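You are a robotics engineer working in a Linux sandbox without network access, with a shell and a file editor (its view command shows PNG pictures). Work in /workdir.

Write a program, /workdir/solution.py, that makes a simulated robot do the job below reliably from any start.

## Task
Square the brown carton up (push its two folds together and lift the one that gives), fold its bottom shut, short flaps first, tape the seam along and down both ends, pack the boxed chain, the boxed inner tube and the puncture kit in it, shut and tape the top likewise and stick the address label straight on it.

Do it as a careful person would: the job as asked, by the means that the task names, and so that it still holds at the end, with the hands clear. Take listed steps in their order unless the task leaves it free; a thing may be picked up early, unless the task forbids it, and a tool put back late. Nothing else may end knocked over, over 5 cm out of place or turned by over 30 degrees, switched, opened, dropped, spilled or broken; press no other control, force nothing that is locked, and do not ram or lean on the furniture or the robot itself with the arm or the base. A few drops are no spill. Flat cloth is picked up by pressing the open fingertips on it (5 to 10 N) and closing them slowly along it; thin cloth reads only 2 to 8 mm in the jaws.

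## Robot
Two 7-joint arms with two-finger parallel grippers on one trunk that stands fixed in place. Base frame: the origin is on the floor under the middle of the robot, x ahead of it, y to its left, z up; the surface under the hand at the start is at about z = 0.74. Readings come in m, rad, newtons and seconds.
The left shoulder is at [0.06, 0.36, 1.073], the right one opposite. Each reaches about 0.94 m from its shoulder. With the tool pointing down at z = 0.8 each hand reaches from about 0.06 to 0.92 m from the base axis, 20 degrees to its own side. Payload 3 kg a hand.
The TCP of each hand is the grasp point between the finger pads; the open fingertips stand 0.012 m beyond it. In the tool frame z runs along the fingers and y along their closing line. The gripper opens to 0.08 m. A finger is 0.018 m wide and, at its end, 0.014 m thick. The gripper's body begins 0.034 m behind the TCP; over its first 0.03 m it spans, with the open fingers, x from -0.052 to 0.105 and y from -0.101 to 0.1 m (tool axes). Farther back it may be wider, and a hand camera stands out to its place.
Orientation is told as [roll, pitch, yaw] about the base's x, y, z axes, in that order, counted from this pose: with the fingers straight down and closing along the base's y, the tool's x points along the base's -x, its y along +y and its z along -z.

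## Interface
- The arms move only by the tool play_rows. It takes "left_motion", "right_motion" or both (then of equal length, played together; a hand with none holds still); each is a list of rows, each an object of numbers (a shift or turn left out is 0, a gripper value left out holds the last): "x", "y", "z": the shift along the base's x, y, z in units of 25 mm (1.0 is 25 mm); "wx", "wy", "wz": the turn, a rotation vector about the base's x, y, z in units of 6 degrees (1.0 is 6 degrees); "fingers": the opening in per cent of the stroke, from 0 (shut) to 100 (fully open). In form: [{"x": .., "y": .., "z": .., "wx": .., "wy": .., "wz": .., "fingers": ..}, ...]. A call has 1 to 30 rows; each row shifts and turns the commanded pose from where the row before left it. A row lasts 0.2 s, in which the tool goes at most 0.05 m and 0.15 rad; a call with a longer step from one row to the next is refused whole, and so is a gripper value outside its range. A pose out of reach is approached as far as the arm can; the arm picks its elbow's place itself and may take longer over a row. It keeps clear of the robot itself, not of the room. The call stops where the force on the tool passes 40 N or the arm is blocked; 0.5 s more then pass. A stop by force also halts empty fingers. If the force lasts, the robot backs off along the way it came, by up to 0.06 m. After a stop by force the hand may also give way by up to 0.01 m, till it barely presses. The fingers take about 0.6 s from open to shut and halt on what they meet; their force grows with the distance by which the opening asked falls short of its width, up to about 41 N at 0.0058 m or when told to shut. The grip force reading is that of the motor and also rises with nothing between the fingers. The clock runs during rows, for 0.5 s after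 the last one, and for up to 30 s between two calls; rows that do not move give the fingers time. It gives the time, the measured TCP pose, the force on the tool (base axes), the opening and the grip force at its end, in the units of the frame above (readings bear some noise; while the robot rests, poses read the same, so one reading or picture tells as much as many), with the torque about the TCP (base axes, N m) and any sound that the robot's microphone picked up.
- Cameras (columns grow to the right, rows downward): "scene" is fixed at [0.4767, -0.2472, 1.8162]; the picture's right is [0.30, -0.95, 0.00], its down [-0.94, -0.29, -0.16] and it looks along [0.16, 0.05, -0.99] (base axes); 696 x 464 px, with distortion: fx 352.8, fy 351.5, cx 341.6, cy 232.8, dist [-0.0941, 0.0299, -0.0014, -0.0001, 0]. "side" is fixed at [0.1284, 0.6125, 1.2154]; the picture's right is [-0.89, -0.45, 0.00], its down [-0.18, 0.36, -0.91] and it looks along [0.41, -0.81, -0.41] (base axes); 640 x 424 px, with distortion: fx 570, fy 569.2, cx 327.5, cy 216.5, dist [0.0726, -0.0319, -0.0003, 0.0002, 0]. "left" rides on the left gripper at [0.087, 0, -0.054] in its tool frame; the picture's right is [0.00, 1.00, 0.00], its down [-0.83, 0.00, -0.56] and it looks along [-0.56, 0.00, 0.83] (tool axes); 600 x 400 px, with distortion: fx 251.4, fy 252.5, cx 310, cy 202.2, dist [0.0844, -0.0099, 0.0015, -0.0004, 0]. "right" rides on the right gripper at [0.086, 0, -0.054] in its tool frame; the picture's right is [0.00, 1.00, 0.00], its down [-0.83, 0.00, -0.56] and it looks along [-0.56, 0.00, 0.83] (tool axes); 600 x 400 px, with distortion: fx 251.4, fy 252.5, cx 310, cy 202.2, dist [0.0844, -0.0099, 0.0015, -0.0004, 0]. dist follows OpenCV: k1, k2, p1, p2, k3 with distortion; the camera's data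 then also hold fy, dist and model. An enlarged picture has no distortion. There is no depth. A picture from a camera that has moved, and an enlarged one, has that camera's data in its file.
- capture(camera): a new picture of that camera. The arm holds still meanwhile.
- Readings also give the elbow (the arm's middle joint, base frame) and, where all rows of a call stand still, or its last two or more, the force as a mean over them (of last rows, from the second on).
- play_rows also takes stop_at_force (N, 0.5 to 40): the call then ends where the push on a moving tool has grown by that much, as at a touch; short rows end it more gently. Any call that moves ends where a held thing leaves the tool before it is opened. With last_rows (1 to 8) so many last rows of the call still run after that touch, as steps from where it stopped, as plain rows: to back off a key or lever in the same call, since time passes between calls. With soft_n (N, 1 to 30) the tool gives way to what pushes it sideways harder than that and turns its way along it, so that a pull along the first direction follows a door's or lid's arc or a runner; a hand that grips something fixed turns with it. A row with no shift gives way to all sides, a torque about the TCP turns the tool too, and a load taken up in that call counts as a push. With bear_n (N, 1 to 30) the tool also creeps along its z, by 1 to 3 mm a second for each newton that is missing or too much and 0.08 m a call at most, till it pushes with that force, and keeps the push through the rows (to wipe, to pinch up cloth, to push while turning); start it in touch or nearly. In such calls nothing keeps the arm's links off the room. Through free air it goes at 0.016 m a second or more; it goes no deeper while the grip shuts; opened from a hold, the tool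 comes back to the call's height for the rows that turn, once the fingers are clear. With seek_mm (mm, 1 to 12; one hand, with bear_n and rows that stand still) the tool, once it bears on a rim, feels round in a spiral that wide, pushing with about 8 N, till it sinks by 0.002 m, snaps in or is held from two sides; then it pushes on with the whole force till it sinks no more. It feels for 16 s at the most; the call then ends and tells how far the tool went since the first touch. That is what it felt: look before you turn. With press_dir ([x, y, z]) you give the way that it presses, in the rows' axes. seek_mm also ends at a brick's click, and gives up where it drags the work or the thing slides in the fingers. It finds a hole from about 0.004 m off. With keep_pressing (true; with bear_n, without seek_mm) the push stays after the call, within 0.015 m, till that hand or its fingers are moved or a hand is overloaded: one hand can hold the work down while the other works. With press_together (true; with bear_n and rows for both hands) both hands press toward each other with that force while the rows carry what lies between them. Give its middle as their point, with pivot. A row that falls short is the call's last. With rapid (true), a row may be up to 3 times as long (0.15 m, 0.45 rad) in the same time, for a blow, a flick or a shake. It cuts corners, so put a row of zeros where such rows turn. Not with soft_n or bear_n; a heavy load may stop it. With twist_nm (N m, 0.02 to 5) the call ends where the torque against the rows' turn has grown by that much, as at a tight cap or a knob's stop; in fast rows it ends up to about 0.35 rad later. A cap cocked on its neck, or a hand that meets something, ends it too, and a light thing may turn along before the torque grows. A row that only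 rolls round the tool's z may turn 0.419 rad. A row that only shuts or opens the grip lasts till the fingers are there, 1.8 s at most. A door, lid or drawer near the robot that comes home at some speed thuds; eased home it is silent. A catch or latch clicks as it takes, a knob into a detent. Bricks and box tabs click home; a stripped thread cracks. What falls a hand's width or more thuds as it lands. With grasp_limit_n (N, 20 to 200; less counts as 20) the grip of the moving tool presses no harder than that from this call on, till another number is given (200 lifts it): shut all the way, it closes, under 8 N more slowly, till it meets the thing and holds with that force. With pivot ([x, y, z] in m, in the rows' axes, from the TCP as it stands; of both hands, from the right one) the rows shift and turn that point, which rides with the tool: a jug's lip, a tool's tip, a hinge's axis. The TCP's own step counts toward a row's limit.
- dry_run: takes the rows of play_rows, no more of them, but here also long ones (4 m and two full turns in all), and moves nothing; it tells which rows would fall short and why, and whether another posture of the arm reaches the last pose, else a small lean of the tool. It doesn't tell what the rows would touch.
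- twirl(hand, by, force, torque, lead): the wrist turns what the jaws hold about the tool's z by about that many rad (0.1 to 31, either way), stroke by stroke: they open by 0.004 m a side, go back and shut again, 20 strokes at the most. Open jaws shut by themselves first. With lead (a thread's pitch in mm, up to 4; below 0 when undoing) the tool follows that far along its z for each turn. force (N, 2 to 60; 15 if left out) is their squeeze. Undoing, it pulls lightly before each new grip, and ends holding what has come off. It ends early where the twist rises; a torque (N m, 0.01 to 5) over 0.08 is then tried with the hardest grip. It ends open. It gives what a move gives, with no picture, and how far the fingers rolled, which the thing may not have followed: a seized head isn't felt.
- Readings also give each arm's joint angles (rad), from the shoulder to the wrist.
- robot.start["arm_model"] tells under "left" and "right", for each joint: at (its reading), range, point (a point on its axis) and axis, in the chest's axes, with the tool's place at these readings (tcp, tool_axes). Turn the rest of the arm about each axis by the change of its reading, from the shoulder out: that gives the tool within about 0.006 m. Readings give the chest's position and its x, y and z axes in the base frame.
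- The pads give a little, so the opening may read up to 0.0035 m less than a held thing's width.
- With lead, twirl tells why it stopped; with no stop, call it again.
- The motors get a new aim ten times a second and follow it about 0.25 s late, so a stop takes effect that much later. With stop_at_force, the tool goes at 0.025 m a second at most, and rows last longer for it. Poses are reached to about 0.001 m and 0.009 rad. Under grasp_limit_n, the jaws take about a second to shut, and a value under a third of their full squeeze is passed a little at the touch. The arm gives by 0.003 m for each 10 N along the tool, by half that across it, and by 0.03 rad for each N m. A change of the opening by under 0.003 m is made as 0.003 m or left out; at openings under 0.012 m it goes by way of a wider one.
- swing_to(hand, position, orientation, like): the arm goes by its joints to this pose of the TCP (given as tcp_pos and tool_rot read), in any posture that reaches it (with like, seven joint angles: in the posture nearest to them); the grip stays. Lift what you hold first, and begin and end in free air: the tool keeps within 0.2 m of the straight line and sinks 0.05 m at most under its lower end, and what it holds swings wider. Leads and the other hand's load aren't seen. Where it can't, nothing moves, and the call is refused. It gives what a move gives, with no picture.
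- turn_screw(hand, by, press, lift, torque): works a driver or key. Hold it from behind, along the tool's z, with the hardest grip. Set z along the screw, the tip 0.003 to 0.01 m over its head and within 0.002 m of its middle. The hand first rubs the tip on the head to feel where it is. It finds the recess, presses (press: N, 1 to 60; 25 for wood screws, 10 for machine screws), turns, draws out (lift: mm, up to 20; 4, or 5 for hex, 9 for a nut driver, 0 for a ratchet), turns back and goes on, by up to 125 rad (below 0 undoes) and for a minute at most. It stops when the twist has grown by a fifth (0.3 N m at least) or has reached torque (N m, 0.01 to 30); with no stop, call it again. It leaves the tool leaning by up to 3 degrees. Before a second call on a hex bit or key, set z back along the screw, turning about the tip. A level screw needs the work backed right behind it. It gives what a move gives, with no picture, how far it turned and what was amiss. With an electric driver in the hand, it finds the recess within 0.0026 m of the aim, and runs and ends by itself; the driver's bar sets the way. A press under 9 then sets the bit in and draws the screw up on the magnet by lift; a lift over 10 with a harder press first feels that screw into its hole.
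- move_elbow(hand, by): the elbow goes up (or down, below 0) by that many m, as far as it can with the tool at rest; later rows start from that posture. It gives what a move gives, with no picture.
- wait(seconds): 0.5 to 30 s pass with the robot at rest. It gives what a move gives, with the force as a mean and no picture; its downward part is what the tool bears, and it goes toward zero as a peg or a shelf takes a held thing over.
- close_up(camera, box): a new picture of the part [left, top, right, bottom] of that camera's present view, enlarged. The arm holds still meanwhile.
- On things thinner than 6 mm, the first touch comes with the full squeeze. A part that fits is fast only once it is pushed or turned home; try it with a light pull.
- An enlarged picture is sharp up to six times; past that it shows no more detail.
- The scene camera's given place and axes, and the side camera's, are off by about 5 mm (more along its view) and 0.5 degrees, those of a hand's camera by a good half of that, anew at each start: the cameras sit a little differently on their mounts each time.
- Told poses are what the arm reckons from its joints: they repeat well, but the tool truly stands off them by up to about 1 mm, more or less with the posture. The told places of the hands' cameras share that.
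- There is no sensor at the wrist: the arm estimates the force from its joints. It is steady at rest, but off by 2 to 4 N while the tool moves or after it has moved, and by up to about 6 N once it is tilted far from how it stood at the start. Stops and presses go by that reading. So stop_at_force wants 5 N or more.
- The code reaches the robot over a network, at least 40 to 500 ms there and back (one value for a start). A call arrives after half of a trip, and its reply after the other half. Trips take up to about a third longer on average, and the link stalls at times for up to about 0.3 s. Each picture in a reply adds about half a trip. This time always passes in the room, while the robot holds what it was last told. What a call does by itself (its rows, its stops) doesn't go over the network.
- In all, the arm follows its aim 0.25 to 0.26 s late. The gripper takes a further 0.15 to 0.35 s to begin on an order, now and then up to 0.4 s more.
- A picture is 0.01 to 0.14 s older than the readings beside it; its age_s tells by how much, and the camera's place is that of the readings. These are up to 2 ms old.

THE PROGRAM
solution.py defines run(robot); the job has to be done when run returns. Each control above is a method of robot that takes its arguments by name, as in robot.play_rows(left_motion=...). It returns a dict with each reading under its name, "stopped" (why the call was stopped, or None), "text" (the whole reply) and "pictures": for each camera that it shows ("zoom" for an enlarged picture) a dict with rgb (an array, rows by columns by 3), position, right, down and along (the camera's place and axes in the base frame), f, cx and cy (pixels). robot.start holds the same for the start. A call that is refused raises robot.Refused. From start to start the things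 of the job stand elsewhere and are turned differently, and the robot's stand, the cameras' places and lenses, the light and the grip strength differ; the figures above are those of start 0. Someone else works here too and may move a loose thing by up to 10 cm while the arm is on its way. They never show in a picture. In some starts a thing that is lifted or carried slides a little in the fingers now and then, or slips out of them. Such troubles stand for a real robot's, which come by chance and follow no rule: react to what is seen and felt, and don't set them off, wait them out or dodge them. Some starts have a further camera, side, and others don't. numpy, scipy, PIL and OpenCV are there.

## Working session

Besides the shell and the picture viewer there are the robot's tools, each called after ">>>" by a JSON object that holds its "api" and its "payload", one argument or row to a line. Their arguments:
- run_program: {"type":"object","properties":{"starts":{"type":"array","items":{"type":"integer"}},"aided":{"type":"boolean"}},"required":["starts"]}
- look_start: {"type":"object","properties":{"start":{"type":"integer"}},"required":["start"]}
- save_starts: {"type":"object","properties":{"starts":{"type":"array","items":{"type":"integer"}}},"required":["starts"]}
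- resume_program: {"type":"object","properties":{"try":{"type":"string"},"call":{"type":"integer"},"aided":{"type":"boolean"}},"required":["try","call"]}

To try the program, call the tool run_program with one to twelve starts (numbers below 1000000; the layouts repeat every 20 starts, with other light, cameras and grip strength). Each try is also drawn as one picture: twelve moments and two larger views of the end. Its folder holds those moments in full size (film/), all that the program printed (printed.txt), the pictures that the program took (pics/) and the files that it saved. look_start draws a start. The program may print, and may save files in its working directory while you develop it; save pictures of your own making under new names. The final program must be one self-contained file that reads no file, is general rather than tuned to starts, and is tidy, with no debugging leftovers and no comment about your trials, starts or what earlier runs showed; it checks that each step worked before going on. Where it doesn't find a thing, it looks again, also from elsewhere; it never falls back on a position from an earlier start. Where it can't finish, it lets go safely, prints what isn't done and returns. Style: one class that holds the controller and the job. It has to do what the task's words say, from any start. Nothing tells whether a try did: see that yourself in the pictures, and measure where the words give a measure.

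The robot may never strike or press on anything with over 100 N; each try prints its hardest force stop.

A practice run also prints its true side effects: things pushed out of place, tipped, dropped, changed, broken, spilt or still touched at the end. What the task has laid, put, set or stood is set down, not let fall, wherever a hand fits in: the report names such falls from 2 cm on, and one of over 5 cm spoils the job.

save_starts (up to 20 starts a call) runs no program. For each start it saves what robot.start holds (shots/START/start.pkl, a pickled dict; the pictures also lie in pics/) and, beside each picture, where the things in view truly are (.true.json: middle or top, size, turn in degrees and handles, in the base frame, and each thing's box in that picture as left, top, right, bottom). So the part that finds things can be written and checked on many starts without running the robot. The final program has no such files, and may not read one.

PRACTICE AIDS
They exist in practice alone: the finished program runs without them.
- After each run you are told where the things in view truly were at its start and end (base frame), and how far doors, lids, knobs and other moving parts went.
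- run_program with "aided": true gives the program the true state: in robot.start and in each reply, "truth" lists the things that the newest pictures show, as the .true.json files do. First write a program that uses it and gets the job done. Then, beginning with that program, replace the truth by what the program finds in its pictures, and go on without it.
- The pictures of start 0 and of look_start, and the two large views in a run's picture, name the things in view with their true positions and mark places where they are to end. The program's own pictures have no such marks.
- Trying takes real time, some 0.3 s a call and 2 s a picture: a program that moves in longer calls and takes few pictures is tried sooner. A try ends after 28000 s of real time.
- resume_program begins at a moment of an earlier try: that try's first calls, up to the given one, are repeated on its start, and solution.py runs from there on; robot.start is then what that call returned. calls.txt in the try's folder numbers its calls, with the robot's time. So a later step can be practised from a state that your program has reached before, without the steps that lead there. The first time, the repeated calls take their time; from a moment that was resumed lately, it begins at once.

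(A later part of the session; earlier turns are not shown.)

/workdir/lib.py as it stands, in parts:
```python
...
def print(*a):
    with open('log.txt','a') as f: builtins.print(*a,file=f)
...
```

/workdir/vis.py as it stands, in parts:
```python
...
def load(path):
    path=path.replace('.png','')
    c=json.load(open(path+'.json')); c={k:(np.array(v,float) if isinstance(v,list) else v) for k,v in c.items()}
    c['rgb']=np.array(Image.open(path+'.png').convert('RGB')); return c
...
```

```bash
cd /workdir && grep -v "text call" runs/056_start7/log.txt | sed 's/  */ /g' | cut -c1-220 | head -120; ls runs/056_start7 runs/056_start7/pics | head -60
```

```text
 rec[108] tape gun (0.631,-0.652,-79.8) q0.50 err [-0.3 0.4 -0.8]
 sag [-0.5 1.5] true 90 grip 23.7
116 (0.142, -0.05, 0.0) lag [0.6 1.3] true [140 -10 -47] p1 g 0.022 F [-0.3 -5.1] Ty 0.39 L [-2. 9.] [0.648, -0.102] 
117 (0.126, -0.05, 0.0) lag [1.5 1.1] true [125 -10 -48] p-0 g 0.022 F [ 2.4 -6.5] Ty 0.32 L [-2. 9.] [0.648, -0.102] 
118 (0.126, -0.05, 0.0, 3.0) lag [5.9 0.6] true [125 -11 -48] p1 g 0.0222 F [ 3.8 -5.3] Ty -0.44 L [-2. 9.] [0.648, -0.102] 
119 (0.126, -0.05, 0.0, 6.0) lag [5.4 1. ] true [124 -10 -48] p1 g 0.0233 F [ 5.1 -6.1] Ty -0.53 L [-3. 10.] [0.648, -0.103] 
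 SLIDE 120 tape gun [-32.9 17. -2.7 22. ] -> [-31.4 21.7 -2.7 24.2] yaw -91.0 tilt 74
120 (0.126, -0.05, 0.0, 9.0) lag [5.7 0.6] true [126 -11 -48] p1 g 0.0242 F [ 4.1 -7. ] Ty -0.44 L [-3. 9.] [0.648, -0.103] 
121 (0.126, -0.05, 0.0, 12.0) lag [6. 0.4] true [123 -11 -49] p1 g 0.0251 F [ 5.8 -4.9] Ty -0.46 L [-5. 10.] [0.648, -0.103] 
122 (0.126, -0.05, 0.0, 15.0) lag [6.5 0.2] true [123 -10 -49] p1 g 0.0262 F [ 5.9 -5. ] Ty -0.57 L [-4. 10.] [0.648, -0.104] 
 SLIDE 123 tape gun [-31.4 21.7 -2.7 24.2] -> [-30.2 25.5 -2.4 27.3] yaw -91.0 tilt 74
123 (0.126, -0.05, 0.0, 18.0) lag [ 6.9 -0.7] true [123 -10 -50] p1 g 0.0273 F [ 5.5 -5.9] Ty -0.63 L [-5. 10.] [0.648, -0.104] 
124 (0.126, -0.04, 0.0, 18.0) lag [ 6.3 -0.4] true [125 -10 -41] p1 g 0.0275 F [ 6.3 -7.6] Ty -0.57 L [-4. 9.] [0.648, -0.104] 
125 (0.126, -0.03, 0.0, 18.0) lag [ 6. -1.1] true [123 -10 -31] p1 g 0.0275 F [ 4.8 -7.6] Ty -0.52 L [-4. 9.] [0.648, -0.104] 
126 (0.126, -0.02, 0.0, 18.0) lag [ 6.2 -1.2] true [123 -10 -21] p1 g 0.0275 F [ 6. -8.3] Ty -0.67 L [-4. 9.] [0.648, -0.104] 
127 (0.126, -0.008, 0.0, 18.0) lag [ 6.4 -0.4] true [123 -9 -9] p1 g 0.0275 F [ 6.2 -5.9] Ty -0.77 L [-4. 9.] [0.648, -0.104] 
128 (0.126, -0.008, 0.0, 15.0) lag [1.8 1.2] true [124 -9 -9] p1 g 0.0268 F [ 2.7 -4.7] Ty 0.04 L [-4. 9.] [0.648, -0.104] 
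129 (0.126, -0.008, 0.0, 12.0) lag [1.4 0.9] true [123 -9 -10] p1 g 0.0257 F [ 2.6 -5.4] Ty 0.12 L [-4. 10.] [0.648, -0.104] 
 SLIDE 130 tape gun [-30.2 25.5 -2.4 27.3] -> [-34.3 22.7 -1.7 24.6] yaw -90.0 tilt 74
130 (0.126, -0.008, 0.0, 9.0) lag [0.6 1.1] true [123 -9 -10] p1 g 0.0246 F [ 1.5 -4.8] Ty 0.16 L [-4. 9.] [0.648, -0.104] 
131 (0.126, -0.008, 0.0, 6.0) lag [1.2 1.2] true [123 -10 -11] p1 g 0.0235 F [ 1.8 -6.7] Ty 0.24 L [-4. 9.] [0.648, -0.104] 
 SLIDE 132 tape gun [-34.3 22.7 -1.7 24.6] -> [-37.8 19.2 -1.7 22.9] yaw -90.0 tilt 75
132 (0.126, -0.008, 0.0, 3.0) lag [0.6 1.5] true [125 -10 -12] p0 g 0.0229 F [ 0.8 -6.3] Ty 0.1 L [-4. 9.] [0.648, -0.104] 
133 (0.126, -0.008, 0.0, 0.0) lag [-0.1 1.3] true [123 -10 -12] p1 g 0.022 F [ 1.2 -4.5] Ty 0.37 L [-4. 9.] [0.648, -0.104] 
134 (0.104, 0.008, 0.0) lag [0. 7.5] true [101 -10 10] p1 g 0.022 F [1.9 8.5] Ty 0.6 L [-3. 8.] [0.648, -0.104] 
135 (0.0, 0.008, 0.0) lag [-0.4 3.5] true [ -1 -15 7] p0 g 0.022 F [1.7 2.5] Ty 0.53 L [-4. 9.] [0.648, -0.104] 
 SLIDE 137 tape gun [-37.8 19.2 -1.7 22.9] -> [-38.8 17.1 -7.7 22. ] yaw -91.0 tilt 66
139 (-0.108, 0.008, -58.0) lag [-1.1 1.6] true [-107 -16 6] p-58 g 0.022 F [ 2.3 -4.8] Ty 0.66 L [-7. 23.] [0.682, -0.073] 
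140 (-0.126, -0.012, -58.0) lag [0.2 3.1] true [-124 -16 -13] p-58 g 0.022 F [ 1.1 -4.1] Ty 0.63 L [-7. 22.] [0.682, -0.073] 
141 (-0.126, -0.012, -58.0, -3.0) lag [0.2 2.3] true [-118 -17 -6] p-61 g 0.022 F [ 0.4 -5.3] Ty 0.57 L [-7. 22.] [0.682, -0.073] 
142 (-0.126, -0.012, -58.0, -6.0) lag [-0.3 1.8] true [-113 -16 1] p-64 g 0.022 F [-0. -5.2] Ty 0.54 L [-6. 22.] [0.682, -0.073] 
143 (-0.126, -0.012, -58.0, -9.0) lag [-0.2 2.1] true [-108 -16 8] p-67 g 0.022 F [ 0.5 -5.4] Ty 0.58 L [-6. 22.] [0.682, -0.073] 
144 (-0.126, -0.012, -58.0, -12.0) lag [0.4 2.6] true [-102 -17 17] p-70 g 0.022 F [ 0.9 -5.7] Ty 0.51 L [-6. 23.] [0.682, -0.073] 
145 (-0.126, -0.012, -58.0, -15.0) lag [-0.1 1.8] true [-98 -16 25] p-73 g 0.022 F [ 0.9 -6.2] Ty 0.39 L [-6. 22.] [0.683, -0.073] 
146 (-0.126, -0.012, -58.0, -18.0) lag [0.1 2.3] true [-94 -16 34] p-76 g 0.022 F [ 0.8 -6.3] Ty 0.47 L [-6. 23.] [0.683, -0.073] 
147 (-0.126, -0.022, -58.0, -18.0) lag [0.8 2.1] true [-93 -16 24] p-76 g 0.022 F [ 0.5 -5.1] Ty 0.67 L [-6. 23.] [0.683, -0.073] 
148 (-0.126, -0.032, -58.0, -18.0) lag [0.1 2.8] true [-94 -16 14] p-76 g 0.022 F [ 0.3 -3.6] Ty 0.62 L [-6. 22.] [0.683, -0.073] 
149 (-0.126, -0.042, -58.0, -18.0) lag [0.2 2.1] true [-92 -17 5] p-76 g 0.022 F [ 0.4 -4.7] Ty 0.61 L [-6. 22.] [0.683, -0.073] 
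150 (-0.126, -0.052, -58.0, -18.0) lag [0.4 2.4] true [-93 -16 -6] p-76 g 0.022 F [ 1.9 -3.8] Ty 0.59 L [-6. 22.] [0.683, -0.073] 
151 (-0.126, -0.052, -51.0, -18.0) lag [1.5 3.2] true [-87 -16 -9] p-69 g 0.022 F [ 0.7 -6.5] Ty 0.52 L [-6. 23.] [0.683, -0.073] 
152 (-0.126, -0.052, -45.0, -18.0) lag [0.6 2.4] true [-84 -16 -15] p-63 g 0.022 F [-1. -6.4] Ty 0.52 L [-6. 22.] [0.683, -0.073] 
153 (-0.126, -0.052, -40.0, -18.0) lag [0.8 2.8] true [-81 -17 -18] p-58 g 0.022 F [-0.4 -6. ] Ty 0.58 L [-6. 22.] [0.683, -0.073] 
154 (-0.126, -0.052, -35.0, -18.0) lag [1.1 2.5] true [-78 -17 -23] p-53 g 0.022 F [ 0. -6.5] Ty 0.6 L [-5. 22.] [0.683, -0.073] 
155 (-0.126, -0.052, -30.0, -18.0) lag [1.2 2.3] true [-75 -16 -26] p-48 g 0.022 F [-0.1 -5.6] Ty 0.48 L [-6. 23.] [0.683, -0.073] 
156 (-0.17, -0.05, -30.0, -18.0) lag [1.2 2.4] true [-119 -15 -24] p-48 g 0.022 F [ 2.8 -5.1] Ty 0.54 L [-5. 22.] [0.683, -0.073] 
157 (-0.17, 0.04, -25.0) lag [1.2 2. ] true [-169 -16 38] p-25 g 0.022 F [ 0.4 -6.5] Ty 0.53 L [-5. 23.] [0.683, -0.073] 
 SLIDE 161 tape gun [-38.8 17.1 -7.7 22. ] -> [-39.5 16.6 3.7 22. ] yaw -79.0 tilt 7
 swing 168 right -> [ 0. 1. 0.2 0.6 0. 1.7 -2. ]
 tape False seam 0.02 [0.04 0.04 0.03 0.01 0.02 0.02]
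END call 171 t400 real 162
runs/056_start7:
calls.txt
ends_171.pkl
film
film.png
log.txt
pics
printed.txt
rec_108.pkl
solution.py
trace.txt

runs/056_start7/pics:
127_right.json
127_right.png
134_right.json
134_right.png
142_right.json
142_right.png
202_left.json
202_left.png
203_right.json
203_right.png
```

```bash
cd /workdir && cat e1.py && wc -l src/*.py
```

```text
def gunlog(d, tag=''):
    r = d.now; T = {t['name']: t for t in r.get('truth') or []}; g = T.get('red tape gun'); top = HINGE[d.stance] + BOARD / 2
    f = lambda pose: (lambda p, a: p + a @ d.hold.T @ (GUN_ROLLER - GUN_GRIP) - Z * top)(*seen_from(d.place, pose))
    s = f"lag {np.round((f(d.pose('right')) - f(d.aim['right'])) * 1000, 1)[::2]}"
    if g:
        c = seen_from(d.place, (vec(*g['centre']), EYE))[0]; h = seen_from(d.place, (vec(*g['handles'][0]), EYE))[0]
        w = c - h; pit = np.degrees(np.arctan2(-w[0], -w[2])) + np.degrees(np.arctan2(0.0178, 0.0872))
        A = rot(Y, pit) @ np.column_stack([-Z, X, -Y]); ro = c + A @ vec(*GUN_ROLLER[:2], 0)
        s += f" true {np.round((ro - Z * top) * 1000).astype(int)} p{pit:.0f}"
    c = T.get('brown carton')
    log(d.n, tag, s, 'g', d.gap('right'), 'F', np.round(d.force('right') @ rot(Z, d.place[2]), 1)[::2], 'Ty', round(r['right_torque'][1], 2), 'L', np.round(d.force('left'))[::2], c and c['centre'][:2], ' '.join(l[7:] for l in r['text'].splitlines() if 'heard' in l))
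def G(d, x, z, pitch, roll=0):
    roller, axes = vec(x, 0, HINGE[d.stance] + BOARD / 2 + z), rot(Y, pitch) @ np.column_stack([-Z, X, -Y])
    return {"right": (roller + axes @ (GUN_GRIP - GUN_ROLLER), rot(Y, roll) @ axes @ d.hold, None)}
def go(d, *st, speed=.005, tag=''):
    d.move([G(d, *s) for s in st], d.place, speed, .08); gunlog(d, tag + str(tuple(round(float(v), 4) for v in st[-1])))
def bridge(d, height, opening): return {"left": holding(-0.06, 0, HINGE[d.stance] + BOARD / 2 + height, rot(Y, -30) @ down(0), opening)}
def steady(d, y, height): return {"left": holding(0, y, HINGE[d.stance] + BOARD / 2 + height, flank(1, 40))}
def begin(d):
    d.travel(key_at(d.place, bridge(d, 0.08, STROKE)) | parked("right"))
    d.move([bridge(d, 0.03, STROKE), bridge(d, -0.005, 0.062)], d.place, 0.008)
    d.take_gun(0.04); d.hold = down(0)
    d.travel(G(d, .148, .04, 0), d.place, HINGE[d.stance] + 0.02, 0.025); d.hold = d.measure_hold()
def swap(d):
    d.move([bridge(d, 0.03, None)], d.place, 0.01); position, axes, _ = bridge(d, 0.06, None)["left"]
    d.move([{"left": (position + vec(-0.03, 0.17, 0), axes, None)}, steady(d, 0.17, 0.05), steady(d, 0.06, 0.02)], d.place, 0.035, 0.14)
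    d.move([steady(d, 0.06, -0.004)], d.place, 0.006)
def finish(d):
    go(d, (-.17, -.05, -30), (-.17, .04, -25), speed=.02)
    d.move([steady(d, 0.06, 0.03), steady(d, 0.2, 0.13)], d.place, 0.025); d.put_down("right", d.gun_home); d.angles[:4] = 90
    d.tape_is_whole(d.look_at_ends())
def experiment(d):
    begin(d); go(d, (.142, -.05, 0), speed=.02); go(d, (.126, -.05, 0))
    for r in (3, 6, 9, 12, 15, 18): go(d, (.126, -.05, 0, r))
    for z in (-.04, -.03, -.02, -.008): go(d, (.126, z, 0, 18))
    for r in (15, 12, 9, 6, 3, 0): go(d, (.126, -.008, 0, r))
    go(d, (.125, 0, 0), (.1235, .008, 0), (.119, .014, 0), (.106, .0145, 0), (.104, .008, 0)); go(d, (0, .008, 0), speed=.009)
    swap(d); go(d, *((x, 0.008, x * 58 / 0.108) for x in np.linspace(0, -0.108, 13)), speed=.012)
    go(d, (-0.113, 0.011, -58), (-0.124, 0.006, -58), (-0.128, -0.004, -58), (-0.126, -0.012, -58))
    for r in (3, 6, 9, 12, 15, 18): go(d, (-.126, -.012, -58, -r))
    for z in (-.022, -.032, -.042, -.052): go(d, (-.126, z, -58, -18))
    for p in (-51, -45, -40, -35, -30): go(d, (-.126, -.052, p, -18))
    go(d, (-.17, -.05, -30, -18), speed=.01)
    finish(d)
  292 src/a_head.py
  203 src/a_paths.py
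  127 src/b_arm.py
  241 src/c_see.py
  127 src/d_plan.py
  523 src/e_job.py
  116 src/z_dev.py
 1629 total
```

```bash
cd /workdir && grep -i -E "heard|rip|snap" runs/056_start7/log.txt runs/056_start7/calls.txt runs/056_start7/printed.txt | cut -c1-200 | head -20; head -c 1500 runs/056_start7/log.txt
```

```text
runs/056_start7/log.txt:   sag [-0.5  1.5] true 90 grip 23.7
   rec[108] tape gun (0.631,-0.652,-79.8) q0.50 err [-0.3  0.4 -0.8]
   sag [-0.5  1.5] true 90 grip 23.7
116 (0.142, -0.05, 0.0) lag [0.6 1.3] true [140 -10 -47] p1 g 0.022 F [-0.3 -5.1] Ty 0.39 L [-2.  9.] [0.648, -0.102] 
117 (0.126, -0.05, 0.0) lag [1.5 1.1] true [125 -10 -48] p-0 g 0.022 F [ 2.4 -6.5] Ty 0.32 L [-2.  9.] [0.648, -0.102] 
118 (0.126, -0.05, 0.0, 3.0) lag [5.9 0.6] true [125 -11 -48] p1 g 0.0222 F [ 3.8 -5.3] Ty -0.44 L [-2.  9.] [0.648, -0.102] 
119 (0.126, -0.05, 0.0, 6.0) lag [5.4 1. ] true [124 -10 -48] p1 g 0.0233 F [ 5.1 -6.1] Ty -0.53 L [-3. 10.] [0.648, -0.103] 
   SLIDE 120 tape gun [-32.9  17.   -2.7  22. ] -> [-31.4  21.7  -2.7  24.2] yaw -91.0 tilt 74
120 (0.126, -0.05, 0.0, 9.0) lag [5.7 0.6] true [126 -11 -48] p1 g 0.0242 F [ 4.1 -7. ] Ty -0.44 L [-3.  9.] [0.648, -0.103] 
121 (0.126, -0.05, 0.0, 12.0) lag [6.  0.4] true [123 -11 -49] p1 g 0.0251 F [ 5.8 -4.9] Ty -0.46 L [-5. 10.] [0.648, -0.103] 
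122 (0.126, -0.05, 0.0, 15.0) lag [6.5 0.2] true [123 -10 -49] p1 g 0.0262 F [ 5.9 -5. ] Ty -0.57 L [-4. 10.] [0.648, -0.104] 
   SLIDE 123 tape gun [-31.4  21.7  -2.7  24.2] -> [-30.2  25.5  -2.4  27.3] yaw -91.0 tilt 74
123 (0.126, -0.05, 0.0, 18.0) lag [ 6.9 -0.7] true [123 -10 -50] p1 g 0.0273 F [ 5.5 -5.9] Ty -0.63 L [-5. 10.] [0.648, -0.104] 
124 (0.126, -0.04, 0.0, 18.0) lag [ 6.3 -0.4] true [125 -10 -41] p1 g 0.0275 F [ 6.3 -7.6] Ty -0.57 L [-4.  9.] [0.648, -0.104] 
125 (0.126, -0.03, 0.0, 18.0) lag [ 6.  -1.1] true [123 -10 -31] p1 g 0.027# notes
```

View /workdir/runs/056_start7/film.png

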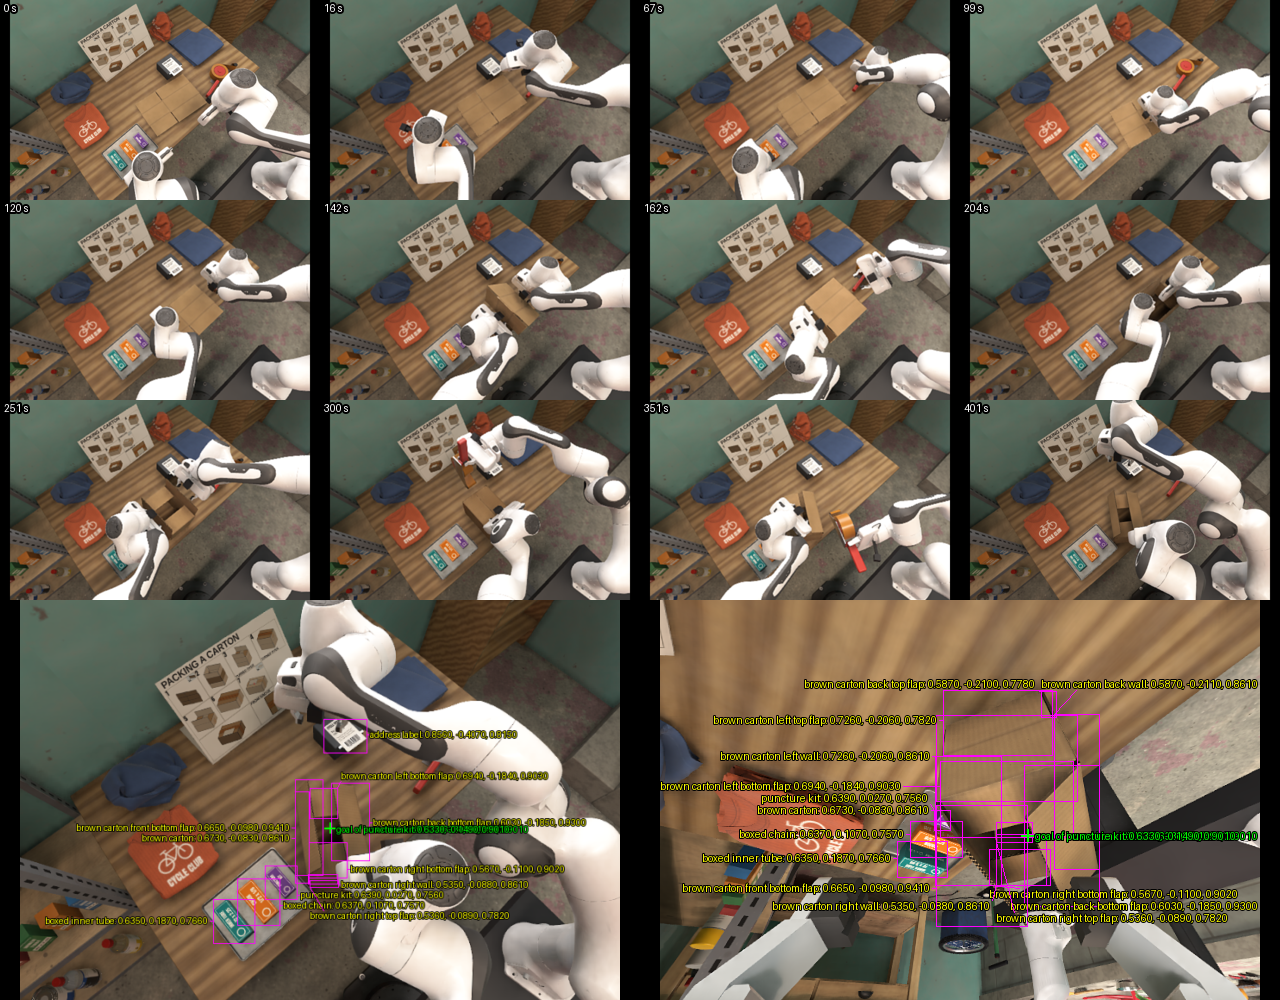

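```bash
cd /workdir && ls runs | tail -12; for r in runs/055_* runs/054_*; do echo == $r; grep -v "text call" $r/log.txt | sed 's/  */ /g' | cut -c1-150 | head -36; done; python3 -c "
import pickle
s=pickle.load(open('runs/051_start7/state_05.pkl','rb'))
print({k:v for k,v in s.items() if k in('place','stance','angles')} if isinstance(s,dict) else type(s))"
```

```text
052_start4
052_start7
053_start10
054_start10
055_start14
055_start2
055_start3
055_start4
055_start5
055_start7
055_start8
056_start7
== runs/055_start14
grip 32.1 32.2
END call 2 t4 real 2
== runs/055_start2
grip 17.6 18.0
END call 2 t4 real 2
== runs/055_start3
grip 24.2 24.5
END call 2 t4 real 2
== runs/055_start4
grip 30.5 30.5
END call 2 t4 real 2
== runs/055_start5
grip 20.5 20.3
END call 2 t4 real 2
== runs/055_start7
grip 18.3 18.8
END call 2 t4 real 2
== runs/055_start8
grip 20.4 20.6
END call 2 t4 real 2
== runs/054_start10
 rec[107] tape gun (0.604,-0.544,-101.9) q0.55 err [ 1.4 -0.6 0.1]
 sag [0.1 0.6] true 90 grip 20.8
115 cmd [142. 0. -70.] hand [143.2 -0.5 -68.9] true [140 -1 -67] p1 g 0.0221 F [-2.8 -5.1] Ty 0.1 L [ 0. 10.] [0.622, 0.03] 
116 cmd [130. -0. -70.] hand [130.8 -0.5 -68.5] true [128 -1 -67] p1 g 0.0221 F [-2.2 -4.9] Ty 0.07 L [-0. 10.] [0.622, 0.03] 
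117 cmd [124. 0. -70.] hand [127.5 -0.9 -69.8] true [125 -1 -68] p1 g 0.0221 F [-0.4 -5.2] Ty -0.26 L [ 0. 10.] [0.622, 0.03] 
118 up cmd [124. 0. -62.] hand [127.3 -0.6 -61.1] true [126 -1 -60] p-0 g 0.0221 F [ 0.1 -4.9] Ty -0.46 L [-0. 10.] [0.622, 0.03] 
119 cmd [122.5 0. -62. ] hand [127.2 -0.7 -61. ] true [125 -1 -60] p-0 g 0.0221 F [-0.3 -5.2] Ty -0.55 L [-0. 10.] [0.622, 0.03] 
120 up cmd [122.5 0. -54. ] hand [126.8 -0.6 -54. ] true [125 -1 -53] p-0 g 0.0221 F [ 1.2 -5.4] Ty -0.61 L [-0. 10.] [0.622, 0.03] 
121 cmd [121. -0. -54.] hand [126. -0.7 -53.8] true [126 -1 -52] p-1 g 0.0221 F [ 2. -5.5] Ty -0.64 L [-0. 10.] [0.622, 0.03] 
122 up cmd [121. -0. -46.] hand [125.9 -0.7 -46.2] true [123 -1 -45] p-0 g 0.0221 F [ 0.7 -5.6] Ty -0.66 L [-0. 10.] [0.622, 0.03] 
123 cmd [119.5 -0. -46. ] hand [124.5 -0.8 -46.3] true [124 -2 -45] p-1 g 0.0221 F [ 1.4 -4.5] Ty -0.61 L [-0. 10.] [0.622, 0.03] 
124 up cmd [119.5 -0. -38. ] hand [123.9 -0.7 -38.4] true [124 -2 -37] p-1 g 0.0221 F [ 1.8 -4.7] Ty -0.6 L [-1. 10.] [0.622, 0.03] 
125 cmd [118. 0. -38.] hand [123.3 -1.2 -37.6] true [124 -2 -37] p-1 g 0.0224 F [ 1.2 -5.8] Ty -0.57 L [-1. 10.] [0.622, 0.03] 
126 up cmd [118. 0. -30.] hand [123.1 -1. -29.9] true [124 -2 -30] p-1 g 0.0224 F [ 1.9 -5. ] Ty -0.52 L [-1. 10.] [0.622, 0.03] 
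127 cmd [116.5 0. -30. ] hand [122.4 -1. -29.8] true [124 -2 -29] p-1 g 0.0224 F [ 1.2 -4.7] Ty -0.73 L [-0. 10.] [0.621, 0.03] rip
128 up cmd [116.5 0. -22. ] hand [121.7 -1. -21.6] true [124 -2 -21] p-1 g 0.0224 F [ 1.2 -6.1] Ty -0.75 L [-1. 10.] [0.621, 0.03] 
129 cmd [115. 0. -22.] hand [121.2 -1.1 -21.8] true [124 -2 -21] p-2 g 0.0224 F [ 2.6 -4.2] Ty -0.73 L [-1. 10.] [0.621, 0.03] 
130 up cmd [115. 0. -14.] hand [120.1 -1. -14.3] true [125 -1 -15] p-2 g 0.0227 F [ 2. -5.6] Ty -0.51 L [-1. 10.] [0.621, 0.03] 
131 cmd [104. 0. 8.] hand [105.3 -0. 11. ] true [102 0 12] p1 g 0.0221 F [-0.8 -0.6] Ty 0.02 L [-0. 9.] [0.621, 0.03] rip
132 cmd [0. 0. 8.] hand [ 1.9 -1. 10.9] true [-1 -2 12] p1 g 0.0221 F [-1.4 3.4] Ty 0.18 L [-0. 9.] [0.621, 0.03] rip, rip
136 cmd [-108. -0. 8.] hand [-105.2 -0.4 12.3] true [-106 -1 11] p-58 g 0.0221 F [-2.8 -1.3] Ty -0.61 L [-2. 7.] [0.621, 0.03] rip, rip, rip
137 cmd [-125. 0. -12.] hand [-125. -1.2 -12.2] true [-127 0 -15] p-56 g 0.0221 F [-4.5 -4.3] Ty 0.33 L [-2. 8.] [0.622, 0.03] 
138 cmd [-123.5 -0. -14. ] hand [-124. -1. -14.7] true [-126 0 -18] p-56 g 0.0221 F [-5.2 -5.1] Ty 0.52 L [-0. 8.] [0.622, 0.03] 
139 dn cmd [-123.5 -0. -22. ] hand [-123.5 -0.7 -21.9] true [-126 0 -26] p-56 g 0.0221 F [-5.5 -4.9] Ty 0.41 L [-0. 8.] [0.622, 0.03] 
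140 cmd [-122. -0. -22.] hand [-122.7 -1. -23.5] true [-127 0 -28] p-55 g 0.0221 F [-6.2 -3.8] Ty 0.55 L [-0. 7.] [0.622, 0.03] 
141 dn cmd [-122. -0. -30.] hand [-122.6 -1.5 -30.9] true [-126 -1 -34] p-55 g 0.0221 F [-5. -4.8] Ty 0.57 L [0. 8.] [0.622, 0.03] 
142 cmd [-120.5 0. -30. ] hand [-121.7 -1.1 -31.4] true [-126 -1 -36] p-55 g 0.0224 F [-4.9 -5.6] Ty 0.59 L [-0. 7.] [0.622, 0.03] 
143 dn cmd [-120.5 0. -38. ] hand [-121. -1.1 -38.9] true [-126 -1 -45] p-54 g 0.0224 F [-5.1 -4.8] Ty 0.41 L [0. 7.] [0.622, 0.03] 
144 cmd [-119. -0. -38.] hand [-119.7 -1.2 -38.6] true [-127 -1 -46] p-53 g 0.0227 F [-5.1 -5.6] Ty 0.63 L [0. 7.] [0.622, 0.03] 
145 dn cmd [-119. -0. -46.] hand [-119.5 -1.5 -46.3] true [-127 -1 -54] p-53 g 0.0227 F [-5.4 -4.7] Ty 0.49 L [0. 7.] [0.622, 0.03] 
146 cmd [-117.5 -0. -46. ] hand [-119.2 -0.9 -47.2] true [-125 -1 -55] p-54 g 0.0227 F [-5.6 -5.2] Ty 0.56 L [0. 7.] [0.622, 0.03] 
147 dn cmd [-117.5 -0. -54. ] hand [-118.4 -1.1 -54.5] true [-127 -1 -64] p-53 g 0.0227 F [-5.1 -4.5] Ty 0.52 L [0. 7.] [0.622, 0.03] 
148 cmd [-116. 0. -54.] hand [-117.7 -1. -54.5] true [-126 -1 -65] p-52 g 0.023 F [-6.3 -5.2] Ty 0.63 L [0. 7.] [0.622, 0.03] 
149 dn cmd [-116. 0. -62.] hand [-116.9 -1.9 -62.5] true [-126 -1 -73] p-52 g 0.023 F [-6.2 -4.3] Ty 0.57 L [0. 7.] [0.623, 0.03] 
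150 cmd [-120. -0. -60.] hand [-118.1 -1. -58.2] true [-128 0 -67] p-47 g 0.023 F [-2.5 -6.3] Ty 0.26 L [-0. 8.] [0.622, 0.03] 
151 cmd [-121. -0. -60.] hand [-119.4 -0.9 -59.2] true [-131 -1 -67] p-39 g 0.023 F [-2. -6.1] Ty 0.28 L [-1. 8.] [0.622, 0.03] 
{'place': array([ 0.645     , -0.1805    , -0.76630685]), 'stance': 'inverted', 'angles': array([92.        , 92.        , 53.14285714, 53.14285714, -0.71428571])}
```

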